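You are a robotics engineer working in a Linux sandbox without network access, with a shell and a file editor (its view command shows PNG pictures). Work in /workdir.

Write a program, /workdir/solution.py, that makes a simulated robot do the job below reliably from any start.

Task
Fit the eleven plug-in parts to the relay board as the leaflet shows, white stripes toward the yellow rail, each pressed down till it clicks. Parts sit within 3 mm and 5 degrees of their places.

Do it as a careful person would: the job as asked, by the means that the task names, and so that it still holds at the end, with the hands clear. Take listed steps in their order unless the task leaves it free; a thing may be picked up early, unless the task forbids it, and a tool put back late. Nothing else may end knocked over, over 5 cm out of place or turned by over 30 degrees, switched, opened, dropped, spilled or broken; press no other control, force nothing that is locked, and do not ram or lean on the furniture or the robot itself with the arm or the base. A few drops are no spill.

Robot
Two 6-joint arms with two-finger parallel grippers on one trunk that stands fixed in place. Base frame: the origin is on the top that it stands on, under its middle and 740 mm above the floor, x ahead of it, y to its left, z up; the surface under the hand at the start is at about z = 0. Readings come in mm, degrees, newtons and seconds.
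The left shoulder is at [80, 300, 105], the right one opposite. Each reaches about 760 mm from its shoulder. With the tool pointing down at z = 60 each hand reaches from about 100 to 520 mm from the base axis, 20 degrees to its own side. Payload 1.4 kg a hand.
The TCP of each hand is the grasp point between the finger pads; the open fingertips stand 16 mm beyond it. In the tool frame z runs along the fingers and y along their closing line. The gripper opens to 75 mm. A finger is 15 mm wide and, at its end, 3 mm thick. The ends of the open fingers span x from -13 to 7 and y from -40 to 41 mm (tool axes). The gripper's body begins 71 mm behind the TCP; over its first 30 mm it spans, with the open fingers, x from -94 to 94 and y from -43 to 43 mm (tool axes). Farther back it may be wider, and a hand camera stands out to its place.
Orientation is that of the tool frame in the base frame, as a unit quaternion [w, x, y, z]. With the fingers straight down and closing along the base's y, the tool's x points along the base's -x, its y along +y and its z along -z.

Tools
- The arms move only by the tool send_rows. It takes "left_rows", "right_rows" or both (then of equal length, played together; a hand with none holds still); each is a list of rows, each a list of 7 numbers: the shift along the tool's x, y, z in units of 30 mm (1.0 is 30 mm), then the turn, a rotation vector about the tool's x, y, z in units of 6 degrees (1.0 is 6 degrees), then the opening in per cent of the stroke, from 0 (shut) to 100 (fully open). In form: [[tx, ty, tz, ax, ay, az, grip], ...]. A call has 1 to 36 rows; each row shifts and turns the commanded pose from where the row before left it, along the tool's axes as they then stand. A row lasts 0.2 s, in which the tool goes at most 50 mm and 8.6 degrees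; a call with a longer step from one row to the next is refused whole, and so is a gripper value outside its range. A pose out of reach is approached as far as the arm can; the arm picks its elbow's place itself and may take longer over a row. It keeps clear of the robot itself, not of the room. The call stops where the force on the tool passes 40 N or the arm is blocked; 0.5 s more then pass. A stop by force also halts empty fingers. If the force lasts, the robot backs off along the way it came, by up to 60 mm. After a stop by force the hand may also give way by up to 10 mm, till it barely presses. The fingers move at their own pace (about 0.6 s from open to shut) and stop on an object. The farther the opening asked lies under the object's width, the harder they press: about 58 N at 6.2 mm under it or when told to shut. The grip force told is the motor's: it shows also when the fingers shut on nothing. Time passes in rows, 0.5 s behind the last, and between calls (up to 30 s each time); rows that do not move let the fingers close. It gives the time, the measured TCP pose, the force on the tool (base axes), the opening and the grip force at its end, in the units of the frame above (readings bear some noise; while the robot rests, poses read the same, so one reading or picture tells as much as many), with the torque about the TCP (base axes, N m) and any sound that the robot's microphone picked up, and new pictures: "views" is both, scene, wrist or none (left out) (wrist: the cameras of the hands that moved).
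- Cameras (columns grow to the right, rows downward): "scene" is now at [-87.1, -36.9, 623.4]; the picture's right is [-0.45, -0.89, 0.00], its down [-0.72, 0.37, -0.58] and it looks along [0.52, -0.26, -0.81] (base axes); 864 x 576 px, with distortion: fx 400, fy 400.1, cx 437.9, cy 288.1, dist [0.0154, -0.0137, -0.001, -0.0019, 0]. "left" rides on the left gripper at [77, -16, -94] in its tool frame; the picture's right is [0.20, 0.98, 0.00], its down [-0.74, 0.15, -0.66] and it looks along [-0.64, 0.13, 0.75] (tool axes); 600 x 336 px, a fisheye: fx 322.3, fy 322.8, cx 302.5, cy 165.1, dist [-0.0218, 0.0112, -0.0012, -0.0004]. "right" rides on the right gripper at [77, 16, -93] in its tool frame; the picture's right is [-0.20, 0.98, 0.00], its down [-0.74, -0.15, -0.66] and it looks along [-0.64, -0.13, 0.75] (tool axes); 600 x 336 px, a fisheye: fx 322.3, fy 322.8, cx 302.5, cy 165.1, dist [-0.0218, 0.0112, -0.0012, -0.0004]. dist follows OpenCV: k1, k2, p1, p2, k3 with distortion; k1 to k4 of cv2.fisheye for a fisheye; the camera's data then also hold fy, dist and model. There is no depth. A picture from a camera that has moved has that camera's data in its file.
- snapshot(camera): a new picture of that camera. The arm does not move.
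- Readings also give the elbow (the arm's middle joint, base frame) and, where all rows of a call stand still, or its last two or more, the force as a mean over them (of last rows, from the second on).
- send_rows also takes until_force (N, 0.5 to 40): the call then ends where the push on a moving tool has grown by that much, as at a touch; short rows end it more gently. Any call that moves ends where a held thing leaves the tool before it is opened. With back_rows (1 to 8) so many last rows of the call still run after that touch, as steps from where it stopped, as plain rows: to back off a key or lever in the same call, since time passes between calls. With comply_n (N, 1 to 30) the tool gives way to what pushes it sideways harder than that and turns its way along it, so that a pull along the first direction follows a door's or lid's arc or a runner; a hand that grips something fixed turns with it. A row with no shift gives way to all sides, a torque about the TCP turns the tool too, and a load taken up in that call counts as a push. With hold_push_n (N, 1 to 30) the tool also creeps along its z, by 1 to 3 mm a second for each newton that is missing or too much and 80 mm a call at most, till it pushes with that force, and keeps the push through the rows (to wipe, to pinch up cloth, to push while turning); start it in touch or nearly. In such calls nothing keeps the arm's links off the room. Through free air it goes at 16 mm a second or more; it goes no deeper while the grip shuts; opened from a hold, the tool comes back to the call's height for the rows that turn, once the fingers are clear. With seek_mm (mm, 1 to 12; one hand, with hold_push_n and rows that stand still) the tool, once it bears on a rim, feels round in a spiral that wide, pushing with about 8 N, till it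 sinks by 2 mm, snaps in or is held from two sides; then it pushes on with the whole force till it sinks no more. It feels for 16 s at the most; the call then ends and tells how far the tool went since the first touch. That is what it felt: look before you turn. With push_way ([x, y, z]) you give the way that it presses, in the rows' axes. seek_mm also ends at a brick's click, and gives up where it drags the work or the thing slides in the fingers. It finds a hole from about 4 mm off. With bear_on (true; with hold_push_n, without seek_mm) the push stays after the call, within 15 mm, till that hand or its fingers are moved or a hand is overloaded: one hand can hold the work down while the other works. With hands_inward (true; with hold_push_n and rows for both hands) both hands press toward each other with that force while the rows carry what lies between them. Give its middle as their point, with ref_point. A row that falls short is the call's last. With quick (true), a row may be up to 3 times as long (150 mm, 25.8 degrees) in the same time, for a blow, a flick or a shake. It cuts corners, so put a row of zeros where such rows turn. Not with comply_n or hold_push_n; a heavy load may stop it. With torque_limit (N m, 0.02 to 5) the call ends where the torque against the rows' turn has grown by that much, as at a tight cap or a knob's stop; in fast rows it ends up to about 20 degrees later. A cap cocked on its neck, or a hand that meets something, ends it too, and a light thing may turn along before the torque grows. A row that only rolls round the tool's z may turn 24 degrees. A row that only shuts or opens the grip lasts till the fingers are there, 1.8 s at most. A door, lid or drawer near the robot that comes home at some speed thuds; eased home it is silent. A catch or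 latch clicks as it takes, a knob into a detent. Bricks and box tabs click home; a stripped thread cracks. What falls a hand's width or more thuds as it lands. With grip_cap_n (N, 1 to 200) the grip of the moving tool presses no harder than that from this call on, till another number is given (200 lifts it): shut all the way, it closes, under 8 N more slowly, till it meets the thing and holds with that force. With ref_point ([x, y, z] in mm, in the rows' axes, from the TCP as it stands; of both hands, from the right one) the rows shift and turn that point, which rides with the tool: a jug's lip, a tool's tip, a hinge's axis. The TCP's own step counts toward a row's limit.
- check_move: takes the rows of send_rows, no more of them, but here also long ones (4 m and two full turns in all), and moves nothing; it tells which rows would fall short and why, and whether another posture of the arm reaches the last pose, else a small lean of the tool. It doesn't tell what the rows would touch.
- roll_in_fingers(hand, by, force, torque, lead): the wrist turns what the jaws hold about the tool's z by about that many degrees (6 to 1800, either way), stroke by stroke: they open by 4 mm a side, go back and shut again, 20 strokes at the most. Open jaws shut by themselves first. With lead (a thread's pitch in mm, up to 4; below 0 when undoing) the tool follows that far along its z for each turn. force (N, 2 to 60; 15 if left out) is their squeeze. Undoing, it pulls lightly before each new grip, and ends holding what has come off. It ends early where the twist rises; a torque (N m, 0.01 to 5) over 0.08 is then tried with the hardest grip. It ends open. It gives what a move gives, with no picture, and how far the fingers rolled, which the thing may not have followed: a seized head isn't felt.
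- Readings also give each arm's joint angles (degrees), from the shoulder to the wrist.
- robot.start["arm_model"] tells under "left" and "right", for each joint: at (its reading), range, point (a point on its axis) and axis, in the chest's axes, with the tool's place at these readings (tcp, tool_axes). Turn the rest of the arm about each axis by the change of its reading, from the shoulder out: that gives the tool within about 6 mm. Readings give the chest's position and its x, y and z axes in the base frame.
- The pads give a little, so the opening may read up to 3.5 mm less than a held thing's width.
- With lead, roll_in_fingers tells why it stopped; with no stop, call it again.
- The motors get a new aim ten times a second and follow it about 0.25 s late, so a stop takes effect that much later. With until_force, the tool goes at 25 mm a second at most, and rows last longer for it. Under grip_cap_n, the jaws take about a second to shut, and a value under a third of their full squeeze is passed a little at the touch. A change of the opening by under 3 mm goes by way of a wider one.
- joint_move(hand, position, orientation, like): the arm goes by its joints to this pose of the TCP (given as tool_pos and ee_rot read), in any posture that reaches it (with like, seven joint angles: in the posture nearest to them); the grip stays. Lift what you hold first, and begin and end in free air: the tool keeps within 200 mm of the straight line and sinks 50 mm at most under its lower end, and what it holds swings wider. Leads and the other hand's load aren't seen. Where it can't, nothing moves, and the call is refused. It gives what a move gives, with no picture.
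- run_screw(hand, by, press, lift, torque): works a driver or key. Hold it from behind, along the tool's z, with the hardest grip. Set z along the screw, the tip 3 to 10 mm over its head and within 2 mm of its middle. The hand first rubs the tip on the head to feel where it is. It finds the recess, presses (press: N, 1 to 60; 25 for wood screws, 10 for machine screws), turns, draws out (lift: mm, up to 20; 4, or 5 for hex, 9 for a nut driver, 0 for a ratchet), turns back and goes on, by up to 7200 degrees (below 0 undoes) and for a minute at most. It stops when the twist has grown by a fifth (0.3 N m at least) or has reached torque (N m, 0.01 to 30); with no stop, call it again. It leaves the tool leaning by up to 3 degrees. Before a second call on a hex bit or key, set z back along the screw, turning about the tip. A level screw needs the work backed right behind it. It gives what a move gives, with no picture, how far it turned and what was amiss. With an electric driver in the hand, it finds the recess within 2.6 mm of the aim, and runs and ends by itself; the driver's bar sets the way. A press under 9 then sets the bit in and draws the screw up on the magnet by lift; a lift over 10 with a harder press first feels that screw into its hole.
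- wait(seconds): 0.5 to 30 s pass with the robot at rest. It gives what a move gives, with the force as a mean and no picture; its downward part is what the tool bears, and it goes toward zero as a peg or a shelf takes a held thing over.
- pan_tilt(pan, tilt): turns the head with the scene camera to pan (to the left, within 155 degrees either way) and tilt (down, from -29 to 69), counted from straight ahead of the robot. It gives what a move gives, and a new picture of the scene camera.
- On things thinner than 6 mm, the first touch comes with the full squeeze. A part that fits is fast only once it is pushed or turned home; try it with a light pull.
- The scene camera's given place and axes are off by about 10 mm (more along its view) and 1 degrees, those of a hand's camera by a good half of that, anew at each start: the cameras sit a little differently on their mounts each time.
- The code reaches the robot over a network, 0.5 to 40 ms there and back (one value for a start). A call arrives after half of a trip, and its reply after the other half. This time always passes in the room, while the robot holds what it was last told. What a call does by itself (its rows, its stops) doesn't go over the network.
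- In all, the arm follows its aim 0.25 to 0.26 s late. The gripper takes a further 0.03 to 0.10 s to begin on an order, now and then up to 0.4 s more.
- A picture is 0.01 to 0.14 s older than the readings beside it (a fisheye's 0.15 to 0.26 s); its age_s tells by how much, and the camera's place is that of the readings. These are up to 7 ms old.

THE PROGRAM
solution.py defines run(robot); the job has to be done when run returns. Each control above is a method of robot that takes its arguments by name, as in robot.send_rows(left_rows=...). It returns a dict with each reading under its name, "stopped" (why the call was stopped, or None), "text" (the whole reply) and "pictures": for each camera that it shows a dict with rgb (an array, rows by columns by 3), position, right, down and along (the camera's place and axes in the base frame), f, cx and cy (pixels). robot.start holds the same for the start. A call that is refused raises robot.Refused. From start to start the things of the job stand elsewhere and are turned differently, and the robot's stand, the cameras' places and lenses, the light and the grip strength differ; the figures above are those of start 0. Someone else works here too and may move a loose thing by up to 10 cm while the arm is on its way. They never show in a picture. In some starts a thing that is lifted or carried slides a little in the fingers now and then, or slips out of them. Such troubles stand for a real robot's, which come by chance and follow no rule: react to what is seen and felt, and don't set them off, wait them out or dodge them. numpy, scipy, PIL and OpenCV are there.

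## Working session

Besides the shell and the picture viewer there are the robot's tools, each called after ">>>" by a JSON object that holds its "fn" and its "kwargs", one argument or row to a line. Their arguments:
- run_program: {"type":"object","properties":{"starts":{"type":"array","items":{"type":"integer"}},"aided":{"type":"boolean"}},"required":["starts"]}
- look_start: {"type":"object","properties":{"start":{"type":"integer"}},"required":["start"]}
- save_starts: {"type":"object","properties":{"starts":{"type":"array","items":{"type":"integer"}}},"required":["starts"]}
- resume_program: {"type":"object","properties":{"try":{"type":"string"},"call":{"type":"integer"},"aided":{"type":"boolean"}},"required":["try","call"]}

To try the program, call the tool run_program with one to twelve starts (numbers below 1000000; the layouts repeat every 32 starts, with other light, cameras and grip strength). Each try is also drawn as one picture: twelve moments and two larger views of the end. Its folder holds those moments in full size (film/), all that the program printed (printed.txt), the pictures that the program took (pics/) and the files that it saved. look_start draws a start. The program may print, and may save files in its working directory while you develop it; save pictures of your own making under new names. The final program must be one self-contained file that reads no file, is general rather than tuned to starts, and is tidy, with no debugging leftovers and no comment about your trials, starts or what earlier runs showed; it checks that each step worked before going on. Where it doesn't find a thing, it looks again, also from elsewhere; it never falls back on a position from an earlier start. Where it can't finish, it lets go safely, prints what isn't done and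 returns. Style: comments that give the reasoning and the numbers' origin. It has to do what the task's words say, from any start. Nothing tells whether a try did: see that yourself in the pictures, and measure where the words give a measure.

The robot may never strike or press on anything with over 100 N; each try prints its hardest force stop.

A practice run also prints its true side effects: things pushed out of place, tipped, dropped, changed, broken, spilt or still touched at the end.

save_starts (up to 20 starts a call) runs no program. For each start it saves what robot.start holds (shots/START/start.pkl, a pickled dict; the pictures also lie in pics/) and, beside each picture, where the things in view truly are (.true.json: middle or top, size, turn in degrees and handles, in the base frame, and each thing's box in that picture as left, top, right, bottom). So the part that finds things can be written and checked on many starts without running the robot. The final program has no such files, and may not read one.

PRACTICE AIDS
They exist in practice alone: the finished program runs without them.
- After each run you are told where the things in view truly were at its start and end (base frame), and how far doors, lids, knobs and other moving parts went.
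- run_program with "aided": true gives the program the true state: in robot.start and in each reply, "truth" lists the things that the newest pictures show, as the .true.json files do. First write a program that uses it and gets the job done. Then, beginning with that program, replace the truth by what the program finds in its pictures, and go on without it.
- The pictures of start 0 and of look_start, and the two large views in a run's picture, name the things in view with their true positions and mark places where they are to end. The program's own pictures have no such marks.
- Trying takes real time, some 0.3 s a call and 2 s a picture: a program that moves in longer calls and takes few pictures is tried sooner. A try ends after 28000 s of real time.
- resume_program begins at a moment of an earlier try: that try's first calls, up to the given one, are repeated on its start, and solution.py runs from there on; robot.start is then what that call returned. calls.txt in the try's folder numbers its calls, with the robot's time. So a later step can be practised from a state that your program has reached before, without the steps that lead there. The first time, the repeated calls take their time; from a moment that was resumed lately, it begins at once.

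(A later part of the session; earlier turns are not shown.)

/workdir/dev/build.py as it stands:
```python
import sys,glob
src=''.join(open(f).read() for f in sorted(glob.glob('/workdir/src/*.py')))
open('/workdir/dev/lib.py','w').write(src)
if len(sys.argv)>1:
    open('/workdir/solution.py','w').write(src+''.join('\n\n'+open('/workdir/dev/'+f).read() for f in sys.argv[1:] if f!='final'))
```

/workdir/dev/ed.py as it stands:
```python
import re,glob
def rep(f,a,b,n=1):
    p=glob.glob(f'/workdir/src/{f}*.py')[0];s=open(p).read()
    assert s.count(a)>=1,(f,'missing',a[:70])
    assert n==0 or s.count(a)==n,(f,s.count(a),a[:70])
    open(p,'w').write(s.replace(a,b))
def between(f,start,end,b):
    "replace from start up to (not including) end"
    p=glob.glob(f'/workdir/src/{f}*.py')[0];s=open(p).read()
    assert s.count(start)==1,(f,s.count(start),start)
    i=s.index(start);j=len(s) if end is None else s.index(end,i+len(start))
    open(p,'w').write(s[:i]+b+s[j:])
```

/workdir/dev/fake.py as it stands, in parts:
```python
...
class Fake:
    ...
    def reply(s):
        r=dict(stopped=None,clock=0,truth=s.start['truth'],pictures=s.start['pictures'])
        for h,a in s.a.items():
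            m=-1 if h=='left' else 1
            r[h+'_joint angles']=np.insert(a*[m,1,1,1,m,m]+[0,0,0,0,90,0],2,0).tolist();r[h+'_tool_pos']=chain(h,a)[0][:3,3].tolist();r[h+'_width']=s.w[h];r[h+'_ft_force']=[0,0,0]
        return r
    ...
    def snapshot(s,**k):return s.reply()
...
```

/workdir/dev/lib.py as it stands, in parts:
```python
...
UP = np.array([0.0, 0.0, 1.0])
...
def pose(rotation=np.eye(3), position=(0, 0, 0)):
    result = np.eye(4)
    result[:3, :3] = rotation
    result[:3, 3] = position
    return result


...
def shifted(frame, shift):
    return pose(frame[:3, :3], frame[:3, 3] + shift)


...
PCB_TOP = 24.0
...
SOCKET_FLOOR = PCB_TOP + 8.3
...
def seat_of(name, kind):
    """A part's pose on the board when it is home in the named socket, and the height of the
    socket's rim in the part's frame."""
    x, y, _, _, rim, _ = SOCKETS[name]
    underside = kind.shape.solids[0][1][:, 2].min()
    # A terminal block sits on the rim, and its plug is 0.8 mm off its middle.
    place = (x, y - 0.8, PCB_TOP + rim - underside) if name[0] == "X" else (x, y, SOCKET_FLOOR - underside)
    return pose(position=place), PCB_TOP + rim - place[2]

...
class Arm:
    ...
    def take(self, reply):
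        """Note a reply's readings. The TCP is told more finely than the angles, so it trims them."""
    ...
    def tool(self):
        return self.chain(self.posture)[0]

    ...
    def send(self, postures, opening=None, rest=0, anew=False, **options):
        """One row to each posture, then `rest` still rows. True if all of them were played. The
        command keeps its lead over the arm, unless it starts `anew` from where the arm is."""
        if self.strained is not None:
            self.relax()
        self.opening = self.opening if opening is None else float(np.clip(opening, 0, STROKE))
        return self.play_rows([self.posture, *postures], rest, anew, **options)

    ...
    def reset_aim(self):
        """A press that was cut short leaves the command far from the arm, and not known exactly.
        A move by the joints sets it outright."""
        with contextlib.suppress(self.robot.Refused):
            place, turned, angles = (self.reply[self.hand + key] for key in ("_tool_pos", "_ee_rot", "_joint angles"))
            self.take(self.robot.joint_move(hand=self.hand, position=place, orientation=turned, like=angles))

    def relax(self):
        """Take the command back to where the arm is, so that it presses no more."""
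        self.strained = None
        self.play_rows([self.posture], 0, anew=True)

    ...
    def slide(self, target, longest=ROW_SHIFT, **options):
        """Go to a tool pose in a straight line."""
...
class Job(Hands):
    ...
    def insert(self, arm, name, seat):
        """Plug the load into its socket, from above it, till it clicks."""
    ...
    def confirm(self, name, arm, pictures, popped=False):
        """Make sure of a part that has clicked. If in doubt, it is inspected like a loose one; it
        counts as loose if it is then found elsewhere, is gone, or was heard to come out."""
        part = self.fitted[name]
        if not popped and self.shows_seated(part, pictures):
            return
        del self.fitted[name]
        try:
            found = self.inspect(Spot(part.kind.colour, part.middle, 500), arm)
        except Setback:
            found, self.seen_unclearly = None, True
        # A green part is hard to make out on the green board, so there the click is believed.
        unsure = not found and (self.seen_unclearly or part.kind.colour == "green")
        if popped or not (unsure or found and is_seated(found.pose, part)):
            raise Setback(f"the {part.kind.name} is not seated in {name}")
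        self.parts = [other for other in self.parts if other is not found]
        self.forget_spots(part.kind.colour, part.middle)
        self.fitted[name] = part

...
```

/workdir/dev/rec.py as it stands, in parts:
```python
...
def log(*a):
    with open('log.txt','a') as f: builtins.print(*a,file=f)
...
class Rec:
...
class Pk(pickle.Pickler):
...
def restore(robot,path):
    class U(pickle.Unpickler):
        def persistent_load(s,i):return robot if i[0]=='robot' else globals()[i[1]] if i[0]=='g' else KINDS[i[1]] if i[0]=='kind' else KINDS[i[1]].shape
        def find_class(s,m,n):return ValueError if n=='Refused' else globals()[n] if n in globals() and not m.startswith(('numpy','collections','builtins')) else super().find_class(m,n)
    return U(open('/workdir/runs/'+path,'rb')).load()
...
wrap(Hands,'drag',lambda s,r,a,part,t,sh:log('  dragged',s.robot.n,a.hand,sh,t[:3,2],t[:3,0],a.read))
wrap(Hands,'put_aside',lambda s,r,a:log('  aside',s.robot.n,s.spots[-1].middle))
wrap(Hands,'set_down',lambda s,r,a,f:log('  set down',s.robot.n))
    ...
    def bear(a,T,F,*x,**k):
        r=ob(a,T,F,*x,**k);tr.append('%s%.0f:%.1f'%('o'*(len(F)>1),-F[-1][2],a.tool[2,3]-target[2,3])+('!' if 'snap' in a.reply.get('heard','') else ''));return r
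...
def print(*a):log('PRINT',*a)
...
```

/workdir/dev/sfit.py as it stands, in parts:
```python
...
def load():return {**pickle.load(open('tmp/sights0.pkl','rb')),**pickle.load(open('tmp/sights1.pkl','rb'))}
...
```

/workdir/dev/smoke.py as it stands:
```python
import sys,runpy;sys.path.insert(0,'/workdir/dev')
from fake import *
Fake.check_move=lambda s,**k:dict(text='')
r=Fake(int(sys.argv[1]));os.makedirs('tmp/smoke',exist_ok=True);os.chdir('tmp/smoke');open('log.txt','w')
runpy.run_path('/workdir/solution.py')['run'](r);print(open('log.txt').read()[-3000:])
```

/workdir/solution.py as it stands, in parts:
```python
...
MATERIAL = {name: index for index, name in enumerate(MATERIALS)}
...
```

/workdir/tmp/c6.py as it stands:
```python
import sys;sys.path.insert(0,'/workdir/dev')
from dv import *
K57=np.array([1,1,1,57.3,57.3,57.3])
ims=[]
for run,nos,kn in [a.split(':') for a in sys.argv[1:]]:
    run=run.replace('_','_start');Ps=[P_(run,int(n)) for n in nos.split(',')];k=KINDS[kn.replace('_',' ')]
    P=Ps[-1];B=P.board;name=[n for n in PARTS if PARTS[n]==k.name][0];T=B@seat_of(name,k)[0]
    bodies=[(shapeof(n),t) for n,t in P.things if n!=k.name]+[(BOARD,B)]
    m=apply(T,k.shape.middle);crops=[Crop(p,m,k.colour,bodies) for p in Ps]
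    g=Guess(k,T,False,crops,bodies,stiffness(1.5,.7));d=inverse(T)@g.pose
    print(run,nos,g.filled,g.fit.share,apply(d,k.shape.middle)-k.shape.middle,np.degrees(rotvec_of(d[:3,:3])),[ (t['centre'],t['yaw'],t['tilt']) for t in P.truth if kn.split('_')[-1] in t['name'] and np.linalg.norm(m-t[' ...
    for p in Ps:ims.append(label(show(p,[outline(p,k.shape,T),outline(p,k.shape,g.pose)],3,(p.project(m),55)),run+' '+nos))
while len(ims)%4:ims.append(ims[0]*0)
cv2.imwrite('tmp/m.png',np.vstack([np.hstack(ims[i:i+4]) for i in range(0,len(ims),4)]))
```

```bash
cd /workdir; export OMP_NUM_THREADS=1 OPENBLAS_NUM_THREADS=1; python3 - <<'E'
import sys;sys.path.insert(0,'/workdir/dev')
from ed import *
between('22','    # A terminal block sits on the rim','    return pose(position=place)','''    # A terminal block's plug, which is 0.8 mm off its middle, ends 2 mm over the PCB.
    place = (x, y - 0.8, PCB_TOP + 2) if name[0] == "X" else (x, y, SOCKET_FLOOR - underside)
''')
rep('82','''        part = self.fitted[name]
        if not popped and self.shows''','''        part = self.fitted[name]
        if pictures and not popped and self.shows''')
E
python3 dev/build.py rec.py;  python3 tmp/c6.py 021_21:271,272:6-way_terminal_block 021_29:174,175:6-way_terminal_block 021_18:191:3-way_terminal_block 021_18:252:4-way_terminal_block 021_26:222:6-way_terminal_block 021_0:74:yellow_fuse; python3 -c "
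import json;d=json.load(open('shots/0/pics/000_scene.true.json'));print(d.keys());print(d['things'][0])"; cat src/54_spot.py
```

```text
021_start21 271,272 1 0.7749330422899728 [ 0.25 -0.2   0.43] [-0.14 -0.01  0.07] [([392.0, -211.0, 39.0], -45.0, 0)]
021_start29 174,175 1 0.8326277202834735 [0.39 0.06 1.02] [-0.01 -0.06 -0.14] [([392.0, -211.0, 39.0], -45.0, 0)]
021_start18 191 1 0.8541111367334463 [-0.    0.16  0.16] [-0.38 -0.07  0.14] [([349.0, -168.0, 39.0], -45.0, 0)]
021_start18 252 1 0.8592538496677253 [ 0.42 -1.    0.16] [ 0.02  0.05 -0.07] [([437.0, -256.0, 39.0], -45.0, 0)]
021_start26 222 1 0.811217497547215 [ 0.42 -1.22  0.84] [-0.21 -0.33  0.1 ] [([321.0, -211.0, 39.0], -45.0, 0)]
021_start0 74 0.5068828 0.21886439548808823 [ 0.73 -0.25  1.96] [-0.03 -0.01  0.01] [([329.0, -272.0, 40.0], 90.0, 1)]
dict_keys(['time_s', 'things'])
{'name': 'blue relay', 'centre': [231.0, -101.0, 19.0], 'size': [21.0, 27.0, 38.0], 'yaw': 160.0, 'tilt': 0, 'foot_top_z': [0.0, 38.0], 'box': [379, 332, 397, 353]}

# ------------------------------------------------------------------------ spotting parts

PART_COLOURS = ("black", "purple", "red", "yellow", "blue", "orange", "green")


class Spot:
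    """A patch of a part's colour that has not yet been looked at closely."""

    def __init__(self, colour, point, area):
        self.colour, self.middle, self.area = colour, point, area

    def block(self):
        return Block(pose(position=self.middle * [1, 1, 0]), (0, 0, -50), (0, 0, 20), 26)


def in_good_view(picture, point, margin):
    """Whether a point is seen steeply and closely enough to tell what lies there."""
    offset = point - picture.eye
    return (picture.shows(picture.project(point), margin) and unit(offset)[2] < -0.45
            and offset @ picture.pose[:3, 2] > 0 and np.linalg.norm(offset) < (380 if picture.fisheye else 1400))


def coloured_patches(picture, bodies, ground):
    """Spots that have a part's size and colour and that none of the known bodies explains."""
    columns, rows = np.meshgrid(*(np.arange(1, size, 3) for size in picture.size))
    rays = picture.rays(np.dstack([columns, rows])).reshape(-1, 3)
    _, body, material, _ = (a.reshape(*rows.shape, -1) for a in cast([*bodies, *picture.fingers], picture.eye, rays))
    smooth = cv2.GaussianBlur(picture.rgb, (0, 0), 0.7)
    brush = np.ones((5, 5) if picture.fisheye else (3, 3))

    def widened(mask):
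        mask = cv2.dilate(mask.astype(np.uint8), brush)
        return cv2.resize(mask, tuple(picture.size), interpolation=cv2.INTER_NEAREST) > 0

    calm = np.maximum(np.maximum(likeness(smooth, "bench"), likeness(smooth, "pink")), widened(body >= 0))
    spots = []
    for colour in PART_COLOURS:
        # The leaflet shows parts of every colour.
        alike = [MATERIAL[name] for name in ("paper", "finger", *LOOKS_LIKE.get(colour, (colour,)))]
        mask = ((likeness(smooth, colour) > 0.5) & ~widened(np.isin(material, alike))).astype(np.uint8)
        mask = cv2.morphologyEx(cv2.morphologyEx(mask, cv2.MORPH_CLOSE, brush), cv2.MORPH_OPEN, brush)
        _, labels, stats, middles = cv2.connectedComponentsWithStats(mask)
        depths = cv2.distanceTransform(mask, cv2.DIST_L2, 3)
        for label in np.flatnonzero(stats[1:, 4] > 20) + 1:
            point = picture.on_level(middles[label], 12 + ground(picture.on_level(middles[label], 12)))
            scale = np.linalg.norm(point - picture.eye) / picture.focal[0]
            area, patch = stats[label, 4] * scale ** 2, labels == label
            if not (in_good_view(picture, point, 12) and 80 < area < 2600 and stats[label, 2:4].max() * scale < 90):
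                continue
            thickness = depths[patch].max() * scale
            around = calm[cv2.dilate(patch.astype(np.uint8), np.ones((11, 11))) > mask].mean()
            # Shadows and the robot are dark too, but thinner or lighter (over 50) than the
            # buzzer, or they run out of the picture.
            inside = picture.shows(np.array([stats[label, :2], stats[label, :2] + stats[label, 2:4]]), 2).all()
            if (thickness > 7.5 and around > 0.55 and np.median(smooth[patch, 1]) < 50 and inside
                    if colour == "black" else thickness > 3.5 and around > 0.2):
                spots.append(Spot(colour, point, area))
    return spots
```

View /workdir/tmp/m.png

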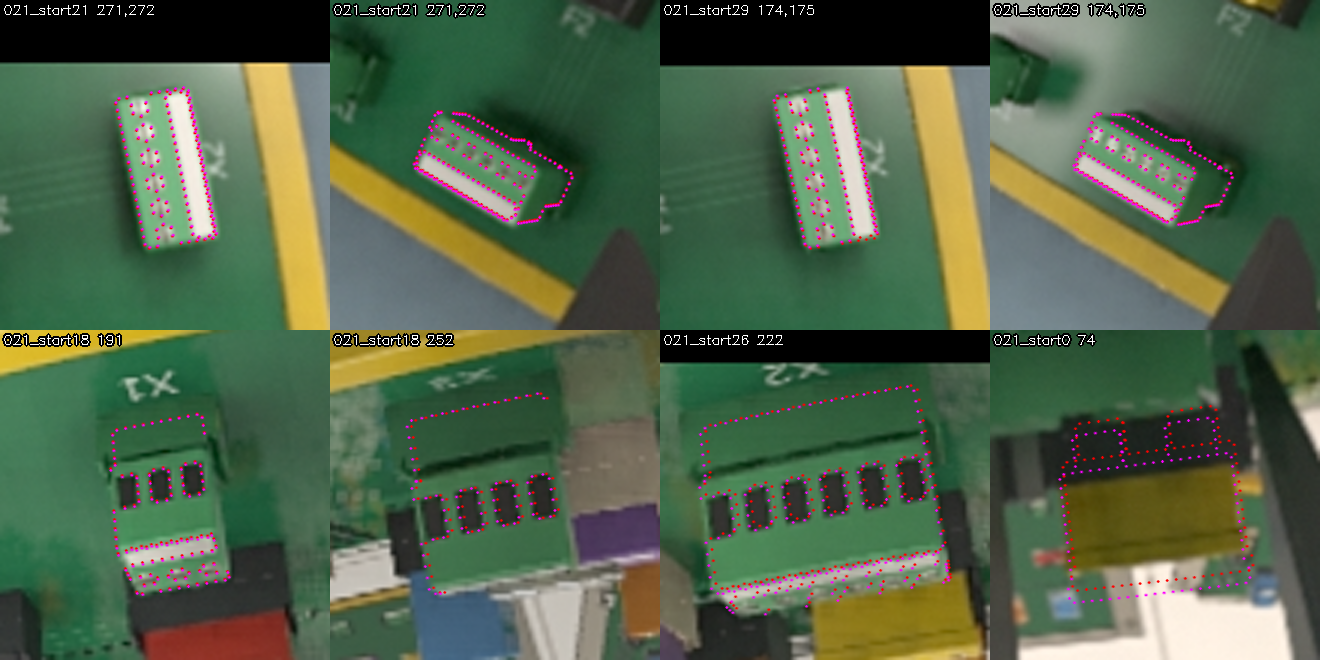

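```bash
cd /workdir; export OMP_NUM_THREADS=1 OPENBLAS_NUM_THREADS=1; grep -H "push.*terminal" runs/021_start30/log.txt | cut -c1-120; grep "== X" runs/021_start30/log.txt; ls runs/021_start30/ | grep state | tr '\n' ' '
```

```text
runs/021_start30/log.txt:  push 512 3-way terminal block True 3:3.6 o3:1.0 7:-1.1! end [-2.   2.1 -1.   0.6  1.1 -0.1] F
runs/021_start30/log.txt:  push 545 6-way terminal block True 3:2.7! o3:2.7 end [ 0.6  0.1  2.8 -0.3 -0.1  0.3] F [-0.4 
runs/021_start30/log.txt:  push 595 4-way terminal block True 3:3.2 o3:3.1 7:1.2! end [ 0.8 -1.2  1.2 -0.3  0.4  0.1] F 
== X1 call 478 pic 103 t 908 cpu 187
== X2 call 517 pic 112 t 975 cpu 197
== X3 call 550 pic 117 t 1018 cpu 201
state127.pkl state170.pkl state284.pkl state322.pkl state36.pkl state363.pkl state396.pkl state478.pkl state517.pkl state550.pkl state91.pkl 
```

```bash
cd /workdir; export OMP_NUM_THREADS=1 OPENBLAS_NUM_THREADS=1; cat > dev/exp22.py <<'E'
def run(robot):
    robot=Rec(robot);c,x=restore(robot,'021_start30/state517.pkl');c.__dict__.pop('troubles',None)
    a=c.arms['right'];a.take(robot.start);a.aim=a.reading;a.opening=0;a.reset_aim()
    T=a.tool
    for F in (5,12,20,28,35):
        a.bear([T],[-F*UP],(0,0,28),rest=2);r=robot.snapshot(camera='right')
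        log(F,a.tool[:3,3],a.force,a.reply.get('heard'),[(t['name'],t['centre'],t['foot_top_z']) for t in robot.truth if 'six' in t['name']])
    a.relax();a.send([],opening=40,rest=2);a.slide(shifted(T,40*UP),rest=1)
E
python3 dev/build.py rec.py exp22.py
```

```text
(no output)
```

>>> {"fn": "resume_program", "kwargs": {
  "try": "021_start30",
  "call": 545,
  "aided": true
}}

```text
start 30: the program ran to its end; ended at 1023 s after 14 calls; force stops 0; side effects: none; picture: runs/025_start30/film.png
truly, at the start (base frame, mm): blue relay middle [372.0, -1.0, 11.0], turned -134.0 degrees; orange relay middle [264.0, -270.0, 19.0], turned -97.0 degrees; orange relay middle [143.0, -89.0, 19.0], turned 116.0 degrees; blue relay middle [391.0, -333.0, 19.0], turned 146.0 degrees; red fuse middle [338.0, 106.0, 5.0], turned -116.0 degrees; yellow fuse middle [786.0, -386.0, 5.0], turned 120.0 degrees; processor module middle [465.0, -351.0, 13.0], turned 159.0 degrees; plug-in buzzer middle [138.0, 77.0, 16.0], turned 136.0 degrees; three-way terminal block middle [409.0, -483.0, 13.0], turned 88.0 degrees; six-way terminal block middle [600.0, -237.0, 17.0], turned -14.0 degrees; four-way terminal block middle [344.0, 177.0, 13.0], turned 134.0 degrees; kitting block middle [633.0, -385.0, 6.0], turned -45.0 degrees; leaflet middle [574.0, 5.0, 133.0], turned -43.0 degrees; kitting block middle [251.0, -4.0, 6.0], turned -45.0 degrees
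truly, at the end (base frame, mm): blue relay middle [529.0, -202.0, 45.0], turned -45.0 degrees; orange relay middle [457.0, -131.0, 45.0], turned -45.0 degrees; orange relay middle [493.0, -166.0, 45.0], turned -45.0 degrees; blue relay middle [422.0, -95.0, 45.0], turned -45.0 degrees; red fuse middle [385.0, -132.0, 41.0], turned 135.0 degrees; yellow fuse middle [425.0, -172.0, 40.0], turned 135.0 degrees; processor module middle [470.0, -217.0, 39.0], turned -45.0 degrees; plug-in buzzer middle [510.0, -265.0, 41.0], turned -45.0 degrees; three-way terminal block middle [349.0, -168.0, 39.0], turned -45.0 degrees; six-way terminal block middle [392.0, -211.0, 39.0], turned -45.0 degrees; four-way terminal block middle [344.0, 177.0, 13.0], turned 134.0 degrees; kitting block middle [251.0, -4.0, 6.0], turned -45.0 degrees; leaflet middle [574.0, 5.0, 133.0], turned -43.0 degrees; kitting block middle [633.0, -385.0, 6.0], turned -45.0 degrees
```

```bash
cd /workdir; cat runs/025_start30/log.txt | cut -c1-250
```

```text
5 [ 406.8 -208.7   52.9] [0.2 0.1 4.5] None [('six-way terminal block', [392.0, -211.0, 39.0], [26.0, 52.0])]
12 [ 406.3 -208.7   52. ] [-1.  -0.8 10. ] None [('six-way terminal block', [392.0, -211.0, 39.0], [26.0, 52.0])]
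20 [ 405.3 -208.8   50.9] [-0.6 -1.1 17.9] None [('six-way terminal block', [392.0, -211.0, 39.0], [26.0, 52.0])]
28 [ 402.2 -209.8   45.7] [-1.8 -0.1 22.7] None [('six-way terminal block', [392.0, -211.0, 39.0], [26.0, 52.0])]
35 [ 401.5 -209.6   44.4] [ 3.3  0.3 30.7] None [('six-way terminal block', [392.0, -211.0, 39.0], [26.0, 52.0])]
```

View /workdir/runs/025_start30/film.png

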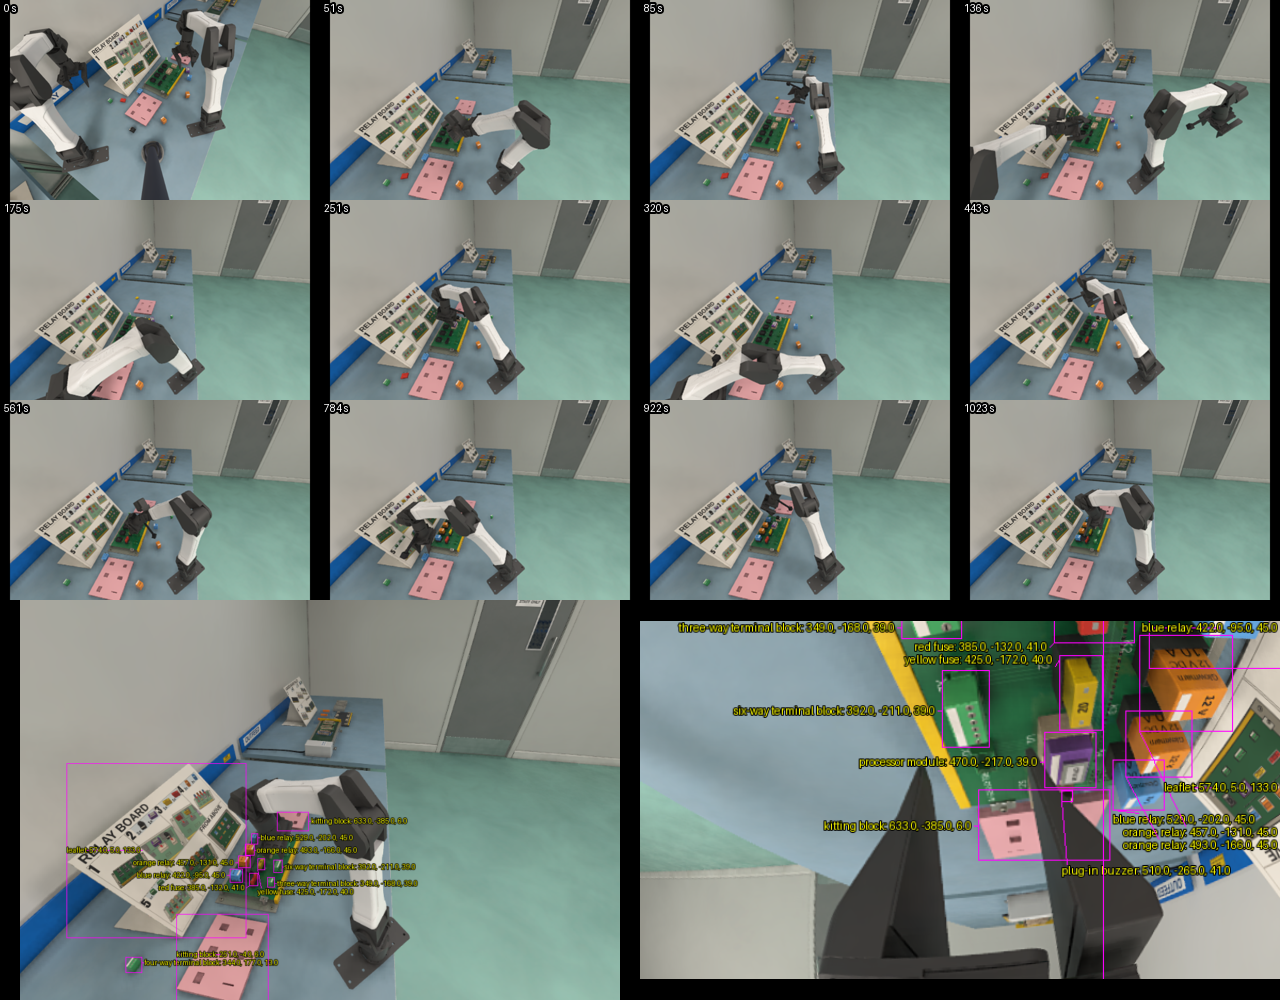

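```bash
cd /workdir; export OMP_NUM_THREADS=1 OPENBLAS_NUM_THREADS=1; python3 - <<'E'
import sys;sys.path.insert(0,'/workdir/dev')
from ed import *
s=open('src/54_spot.py').read()
if 'glare' not in s:
    rep('54','''        # The leaflet shows parts of every colour.
        alike = [MATERIAL[name] for name in ("paper", "finger", *LOOKS''','''        # The leaflet shows parts of every colour, and the glare on an orange part is yellow.
        alike = [MATERIAL[name] for name in ("paper", "finger", "orange", *LOOKS''')
E
python3 dev/build.py rec.py; rm -rf tmp/smoke; timeout 100 python3 dev/smoke.py 3 2>&1 | tail -5; tail -5 solution.py; ls runs | tail -3; df -h . | tail -1
```

```text
 X 112 45 calibrate the right hand's camera cannot make out the board
PRINT setback at getting ready: the right hand's camera cannot make out the board
PRINT not fitted: BZ1 (buzzer), U1 (processor module), F1 (red fuse), F2 (yellow fuse), K1 (blue relay), K2 (orange relay), K3 (orange relay), K4 (blue relay), X1 (3-way terminal block), X2 (6-way terminal block), X3 (4-way terminal block)
== end cpu 45

def free_hands(self):
    import sys
    if sys.exc_info()[0] not in(None,Setback):log(traceback.format_exc())
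    checkpoint(self);_fh(self)
Job.free_hands=free_hands
023_start21
024_start29
025_start30
/dev/vda        252G  5.2G   77G   7% /
```

>>> {"fn": "run_program", "kwargs": {
  "starts": [32,53,15,13,19,10],
  "aided": true
}}

```text
start 32: the program ran to its end; ended at 595 s after 342 calls; force stops 0; side effects: none; picture: runs/026_start32/film.png
truly, at the start (base frame, mm): blue relay middle [231.0, -101.0, 19.0], turned 160.0 degrees; orange relay middle [473.0, -132.0, 19.0], turned -178.0 degrees; orange relay middle [359.0, 140.0, 19.0], turned -80.0 degrees; blue relay middle [538.0, -545.0, 19.0], turned -112.0 degrees; red fuse middle [211.0, -27.0, 5.0], turned -118.0 degrees; yellow fuse middle [386.0, -443.0, 9.0], turned 86.0 degrees; processor module middle [465.0, -698.0, 13.0], turned -38.0 degrees; plug-in buzzer middle [463.0, -197.0, 16.0], turned 47.0 degrees; three-way terminal block middle [344.0, -440.0, 17.0], turned -149.0 degrees; six-way terminal block middle [329.0, -723.0, 13.0], turned -167.0 degrees; four-way terminal block middle [130.0, 91.0, 13.0], turned -64.0 degrees; kitting block middle [325.0, -570.0, 6.0], turned -90.0 degrees; kitting block middle [325.0, -30.0, 6.0], turned -90.0 degrees
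truly, at the end (base frame, mm): blue relay middle [231.0, -101.0, 19.0], turned 160.0 degrees; orange relay middle [473.0, -132.0, 19.0], turned -178.0 degrees; orange relay middle [359.0, 140.0, 19.0], turned -80.0 degrees; blue relay middle [538.0, -545.0, 19.0], turned -112.0 degrees; red fuse middle [329.0, -216.0, 40.0], turned 90.0 degrees; yellow fuse middle [120.0, -106.0, 5.0], turned -156.0 degrees; processor module middle [329.0, -336.0, 39.0], turned -90.0 degrees; plug-in buzzer middle [323.0, -398.0, 41.0], turned -90.0 degrees; three-way terminal block middle [344.0, -440.0, 17.0], turned -149.0 degrees; four-way terminal block middle [130.0, 91.0, 13.0], turned -64.0 degrees; kitting block middle [325.0, -30.0, 6.0], turned -90.0 degrees
CRASH

start 53: the program ran to its end; ended at 301 s after 141 calls; force stops 0; side effects: none; picture: runs/026_start53/film.png
truly, at the start (base frame, mm): blue relay middle [96.0, 69.0, 19.0], turned 105.0 degrees; orange relay middle [297.0, 203.0, 19.0], turned 127.0 degrees; orange relay middle [420.0, -14.0, 19.0], turned -173.0 degrees; blue relay middle [399.0, -325.0, 19.0], turned -124.0 degrees; red fuse middle [312.0, -88.0, 7.0], turned 101.0 degrees; yellow fuse middle [815.0, -344.0, 5.0], turned -99.0 degrees; processor module middle [644.0, -249.0, 13.0], turned -153.0 degrees; plug-in buzzer middle [431.0, 91.0, 16.0], turned -169.0 degrees; three-way terminal block middle [448.0, -435.0, 13.0], turned -16.0 degrees; six-way terminal block middle [575.0, -295.0, 8.0], turned 101.0 degrees; four-way terminal block middle [252.0, -322.0, 13.0], turned -114.0 degrees; kitting block middle [633.0, -385.0, 6.0], turned -45.0 degrees; kitting block middle [251.0, -4.0, 6.0], turned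 -45.0 degrees; leaflet middle [695.0, -79.0, 133.0], turned -41.0 degrees
truly, at the end (base frame, mm): blue relay middle [96.0, 69.0, 19.0], turned 105.0 degrees; orange relay middle [297.0, 203.0, 19.0], turned 127.0 degrees; orange relay middle [420.0, -14.0, 19.0], turned -173.0 degrees; blue relay middle [399.0, -325.0, 19.0], turned -124.0 degrees; red fuse middle [312.0, -88.0, 7.0], turned 101.0 degrees; yellow fuse middle [815.0, -344.0, 5.0], turned -99.0 degrees; processor module middle [159.0, -106.0, 13.0], turned -61.0 degrees; plug-in buzzer middle [510.0, -265.0, 41.0], turned -45.0 degrees; three-way terminal block middle [448.0, -435.0, 13.0], turned -16.0 degrees; six-way terminal block middle [575.0, -295.0, 8.0], turned 101.0 degrees; four-way terminal block middle [252.0, -322.0, 13.0], turned -114.0 degrees; kitting block middle [251.0, -4.0, 6.0], turned -45.0 degrees
CRASH

start 15: the program ran to its end; ended at 199 s after 92 calls; force stops 0; side effects: none; picture: runs/026_start15/film.png
truly, at the start (base frame, mm): blue relay middle [350.0, -36.0, 14.0], turned -126.0 degrees; orange relay middle [387.0, -12.0, 12.0], turned 137.0 degrees; orange relay middle [121.0, -199.0, 19.0], turned 100.0 degrees; blue relay middle [379.0, -337.0, 19.0], turned -24.0 degrees; red fuse middle [116.0, 117.0, 5.0], turned 82.0 degrees; yellow fuse middle [752.0, -464.0, 5.0], turned -88.0 degrees; processor module middle [567.0, -294.0, 15.0], turned 169.0 degrees; plug-in buzzer middle [521.0, -107.0, 16.0], turned -97.0 degrees; three-way terminal block middle [668.0, -266.0, 13.0], turned -27.0 degrees; six-way terminal block middle [655.0, -227.0, 13.0], turned 33.0 degrees; four-way terminal block middle [258.0, -225.0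, 13.0], turned -18.0 degrees; kitting block middle [633.0, -385.0, 6.0], turned -45.0 degrees; kitting block middle [252.0, 19.0, 6.0], turned -38.0 degrees; leaflet middle [649.0, 6.0, 133.0], turned -40.0 degrees
truly, at the end (base frame, mm): blue relay middle [350.0, -36.0, 14.0], turned -126.0 degrees; orange relay middle [387.0, -12.0, 12.0], turned 137.0 degrees; orange relay middle [121.0, -199.0, 19.0], turned 100.0 degrees; blue relay middle [379.0, -337.0, 19.0], turned -24.0 degrees; red fuse middle [116.0, 117.0, 5.0], turned 82.0 degrees; yellow fuse middle [752.0, -464.0, 5.0], turned -88.0 degrees; processor module middle [132.0, -85.0, 13.0], turned -138.0 degrees; plug-in buzzer middle [510.0, -265.0, 41.0], turned -45.0 degrees; three-way terminal block middle [668.0, -266.0, 13.0], turned -27.0 degrees; six-way terminal block middle [655.0, -227.0, 13.0], turned 33.0 degrees; four-way terminal block middle [258.0, -225.0, 13.0], turned -18.0 degrees; kitting block middle [252.0, 19.0, 6.0], turned -38.0 degrees
CRASH

start 13: the program ran to its end; ended at 1047 s after 567 calls; force stops 0; side effects: none; picture: runs/026_start13/film.png
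truly, at the start (base frame, mm): blue relay middle [114.0, -131.0, 19.0], turned -79.0 degrees; orange relay middle [251.0, 234.0, 19.0], turned -49.0 degrees; orange relay middle [324.0, -56.0, 23.0], turned 83.0 degrees; blue relay middle [183.0, -274.0, 19.0], turned -116.0 degrees; red fuse middle [441.0, -25.0, 5.0], turned -161.0 degrees; yellow fuse middle [326.0, -575.0, 5.0], turned -172.0 degrees; processor module middle [476.0, -465.0, 13.0], turned 172.0 degrees; plug-in buzzer middle [129.0, -14.0, 16.0], turned 29.0 degrees; three-way terminal block middle [353.0, -646.0, 13.0], turned -154.0 degrees; six-way terminal block middle [441.0, -271.0, 13.0], turned -128.0 degrees; four-way terminal block middle [328.0, 230.0, 13.0], turned -63.0 degrees; kitting block middle [278.0, -458.0, 6.0], turned -93.0 degrees; kitting block middle [325.0, 70.0, 6.0], turned -90.0 degrees; leaflet middle [619.0, -108.0, 133.0], turned -86.0 degrees
truly, at the end (base frame, mm): blue relay middle [381.0, -266.0, 45.0], turned -90.0 degrees; orange relay middle [381.0, -216.0, 45.0], turned -90.0 degrees; orange relay middle [381.0, -166.0, 45.0], turned -90.0 degrees; blue relay middle [381.0, -116.0, 45.0], turned -90.0 degrees; red fuse middle [329.0, -116.0, 40.0], turned 90.0 degrees; yellow fuse middle [329.0, -172.0, 40.0], turned 90.0 degrees; processor module middle [329.0, -236.0, 39.0], turned -90.0 degrees; plug-in buzzer middle [323.0, -298.0, 41.0], turned -90.0 degrees; three-way terminal block middle [163.0, -79.0, 8.0], turned 133.0 degrees; four-way terminal block middle [328.0, 230.0, 13.0], turned -63.0 degrees; kitting block middle [325.0, 70.0, 6.0], turned -90.0 degrees; kitting block middle [278.0, -458.0, 6.0], turned -93.0 degrees
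CRASH

start 19: the program ran to its end; ended at 418 s after 206 calls; force stops 0; side effects: none; picture: runs/026_start19/film.png
truly, at the start (base frame, mm): blue relay middle [275.0, -176.0, 14.0], turned 147.0 degrees; orange relay middle [397.0, -306.0, 19.0], turned 39.0 degrees; orange relay middle [281.0, 193.0, 19.0], turned 89.0 degrees; blue relay middle [764.0, -434.0, 19.0], turned 116.0 degrees; red fuse middle [160.0, -126.0, 5.0], turned 124.0 degrees; yellow fuse middle [592.0, -606.0, 5.0], turned -105.0 degrees; processor module middle [405.0, -439.0, 13.0], turned -78.0 degrees; plug-in buzzer middle [368.0, -260.0, 16.0], turned 16.0 degrees; three-way terminal block middle [679.0, -587.0, 13.0], turned -26.0 degrees; six-way terminal block middle [517.0, -357.0, 8.0], turned 33.0 degrees; four-way terminal block middle [227.0, -179.0, 13.0], turned -59.0 degrees; kitting block middle [633.0, -385.0, 6.0], turned -45.0 degrees; leaflet middle [615.0, -31.0, 133.0], turned -55.0 degrees; kitting block middle [251.0, -4.0, 6.0], turned -45.0 degrees
truly, at the end (base frame, mm): blue relay middle [275.0, -176.0, 14.0], turned 147.0 degrees; orange relay middle [397.0, -306.0, 19.0], turned 39.0 degrees; blue relay middle [764.0, -434.0, 19.0], turned 116.0 degrees; red fuse middle [114.0, -92.0, 5.0], turned 109.0 degrees; yellow fuse middle [592.0, -606.0, 5.0], turned -105.0 degrees; processor module middle [470.0, -217.0, 39.0], turned -46.0 degrees; plug-in buzzer middle [510.0, -265.0, 41.0], turned -45.0 degrees; three-way terminal block middle [679.0, -587.0, 13.0], turned -26.0 degrees; six-way terminal block middle [517.0, -357.0, 8.0], turned 33.0 degrees; four-way terminal block middle [227.0, -179.0, 13.0], turned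 -59.0 degrees; kitting block middle [251.0, -4.0, 6.0], turned -45.0 degrees
CRASH

start 10: the program ran to its end; ended at 674 s after 286 calls; force stops 0; side effects: none; picture: runs/026_start10/film.png
truly, at the start (base frame, mm): blue relay middle [202.0, 151.0, 19.0], turned -15.0 degrees; orange relay middle [115.0, 47.0, 19.0], turned 175.0 degrees; orange relay middle [252.0, 137.0, 19.0], turned 37.0 degrees; blue relay middle [511.0, -553.0, 19.0], turned -18.0 degrees; red fuse middle [333.0, -66.0, 9.0], turned 51.0 degrees; yellow fuse middle [386.0, -392.0, 5.0], turned 14.0 degrees; processor module middle [790.0, -233.0, 13.0], turned -108.0 degrees; plug-in buzzer middle [339.0, 140.0, 16.0], turned 139.0 degrees; three-way terminal block middle [419.0, -331.0, 13.0], turned 121.0 degrees; six-way terminal block middle [560.0, -484.0, 13.0], turned -140.0 degrees; four-way terminal block middle [336.0, 65.0, 13.0], turned 40.0 degrees; kitting block middle [633.0, -385.0, 6.0], turned -45.0 degrees; kitting block middle [227.0, -48.0, 6.0], turned -39.0 degrees; leaflet middle [656.0, -7.0, 133.0], turned -39.0 degrees
truly, at the end (base frame, mm): blue relay middle [202.0, 151.0, 19.0], turned -15.0 degrees; orange relay middle [115.0, 47.0, 19.0], turned 175.0 degrees; orange relay middle [252.0, 137.0, 19.0], turned 37.0 degrees; blue relay middle [511.0, -553.0, 19.0], turned -18.0 degrees; red fuse middle [333.0, -66.0, 9.0], turned 51.0 degrees; yellow fuse middle [386.0, -392.0, 5.0], turned 14.0 degrees; processor module middle [103.0, -113.0, 13.0], turned -84.0 degrees; plug-in buzzer middle [510.0, -265.0, 41.0], turned -46.0 degrees; three-way terminal block middle [419.0, -331.0, 13.0], turned 121.0 degrees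; six-way terminal block middle [560.0, -484.0, 13.0], turned -140.0 degrees; four-way terminal block middle [336.0, 65.0, 13.0], turned 40.0 degrees; kitting block middle [227.0, -48.0, 6.0], turned -39.0 degrees
CRASH
```

```bash
cd /workdir; tail -8 runs/026_start32/log.txt | cut -c1-200; for s in 53 15 13 19 10; do tail -3 runs/026_start$s/log.txt | head -1| cut -c1-200; done
```

```text
    return self.put_aside(arm, topple=self.fetched[kind] % 2 == 0)
           ~~~~~~~~~~~~~~^^^^^^^^^^^^^^^^^^^^^^^^^^^^^^^^^^^^^^^^^
  File "solution.py", line 3004, in new
    after(self,r,*a,**k);return r
    ~~~~~^^^^^^^^^^^^^^^
TypeError: <lambda>() got an unexpected keyword argument 'topple'

== end cpu 97
TypeError: <lambda>() got an unexpected keyword argument 'topple'
TypeError: <lambda>() got an unexpected keyword argument 'topple'
TypeError: <lambda>() got an unexpected keyword argument 'topple'
TypeError: <lambda>() got an unexpected keyword argument 'topple'
TypeError: <lambda>() got an unexpected keyword argument 'topple'
```

```bash
cd /workdir; sed -i "s/wrap(Hands,'put_aside',lambda s,r,a:log('  aside',s.robot.n,/wrap(Hands,'put_aside',lambda s,r,a,**k:log('  aside',s.robot.n,k,/" dev/rec.py; python3 dev/build.py rec.py; cat > dev/lg.sh <<'E'
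#!/bin/bash
# brief log of a run: only what is out of the ordinary
for r in "$@"; do echo "#### $r"; grep -v "^  load.*True\|^  seated.*True\|^  recheck\|^  approach\|^look round\|^  set down\|^  File\|^    \|^$" /workdir/runs/$r/log.txt | awk '/^inspect/{ if ($0 ~ /None/) print; next} /^  picked/{ if ($0 ~ /rough/) print "  rough",$2,$3; else printf "%s","p"substr($3,1,1)" "; next} /^  push/{ if ($0 ~ /False/) print substr($0,1,110); next} /^== /{printf "\n%s c%s t%s ",$2,$4,$8; next} /^calib/{print substr($0,1,60);next} /^  dragged/{print substr($0,1,44);next} {print substr($0,1,170)}' | grep -v "^$"; done
E
chmod +x dev/lg.sh; dev/lg.sh 026_start10 026_start13 026_start32
```

```text
#### 026_start10
calibrated right 7 pic 13 [1. 5. 2. 3. 6. 1. 1.] [-22.2   0.
BZ1 c36 t98 calibrated left 5 pic 22 [0. 3. 2. 1. 3.] [-17.6   1.8  -3.1
pr 
U1 c98 t219   dragged 114 right [-62.8 -16.8   0. ] [ 0.
  dragged 141 right [-62.8 -16.8   0. ] [ 0.
PRINT setback at U1: no way to get at the processor module
PRINT setback at U1: no way to get at the processor module
PRINT setback at U1: no way to get at the processor module
PRINT setback at U1: no way to get at the processor module
PRINT setback at U1: no way to get at the processor module
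  dragged 231 right [-65.   0.   0.] [ 0.9 -
  dragged 256 right [-65.   0.   0.] [ 0.7  
  rough 280 right
Traceback (most recent call last):
TypeError: <lambda>() got an unexpected keyword argument 'topple'
end c165 t 
#### 026_start13
calibrated right 7 pic 13 [ 1.  1.  3. 11.  5.  2.  8.] [ 8.
BZ1 c35 t87 pr 
U1 c67 t140 pr 
F1 c105 t196 calibrated left 5 pic 38 [1. 1. 2. 1. 1.] [15.2 -2.1 -5.5  0
pl 
F2 c161 t308 pr  X 191 49 recheck the yellow fuse is not where it was 0.33/0.56/369
 X 191 49 set_down the yellow fuse is not where it was 0.33/0.56/369
PRINT setback at F2: the yellow fuse is not where it was
pr 
K1 c230 t420 pr 
K2 c264 t476 pr 
K3 c300 t534 pr 
K4 c341 t604 pr 
X1 c374 t655 pr   push 435 3-way terminal block False 3:3.2 o3:-1.8 7:-3.3 12:-4.0 17:-4.9 22:-5.4 27:-9.2 o3:-2.5 7:-3.7 12:-
  push 461 3-way terminal block False 3:2.0 o3:0.2 7:-2.0 12:-4.3 17:-5.0 22:-5.6 27:-9.8 o3:-2.4 7:-3.5 12:-4
  push 489 3-way terminal block False 3:0.5 o3:0.1 7:-3.5 12:-4.4 17:-5.3 22:-5.9 27:-10.1 o3:-2.5 7:-3.1 12:-
PRINT setback at X1: the 3-way terminal block does not go into X1
  aside 498 [172.8 -82.5  13. ]
pr  X 537 108 recheck the 3-way terminal block is not where it was -1.02/0.00/-222
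 X 537 108 pick the 3-way terminal block is not where it was -1.02/0.00/-222
PRINT setback at X1: the 3-way terminal block is not where it was
  rough 561 right
Traceback (most recent call last):
TypeError: <lambda>() got an unexpected keyword argument 'topple'
end c180 t 
#### 026_start32
calibrated right 7 pic 13 [0. 2. 1. 8. 9. 1. 2.] [ 12.8 -10.
BZ1 c31 t71 pr 
U1 c74 t140 pr 
F1 c111 t193 pr PRINT setback at F1: the red fuse cannot go anywhere as it is held
  aside 140 [ 135.8 -106.8    4.1]
pr   push 198 red fuse False 3:6.8 o3:5.4 7:2.5 12:-1.9 17:2.2 22:1.8 27:1.5 o3:1.6 7:-0.4 12:-2.6 17:1.9 22:0.0!
   ! 199 {'heard': 'pop'}
PRINT setback at F1: the red fuse cannot be seated as it now sits
  aside 208 [ 131.9 -105.    13.8]
pr calibrated left 5 pic 55 [0. 1. 3. 1. 2.] [ 16.8 -10.9  -3.7
pl pl 
F2 c309 t505   rough 336 right
Traceback (most recent call last):
TypeError: <lambda>() got an unexpected keyword argument 'topple'
end c97 t 
```

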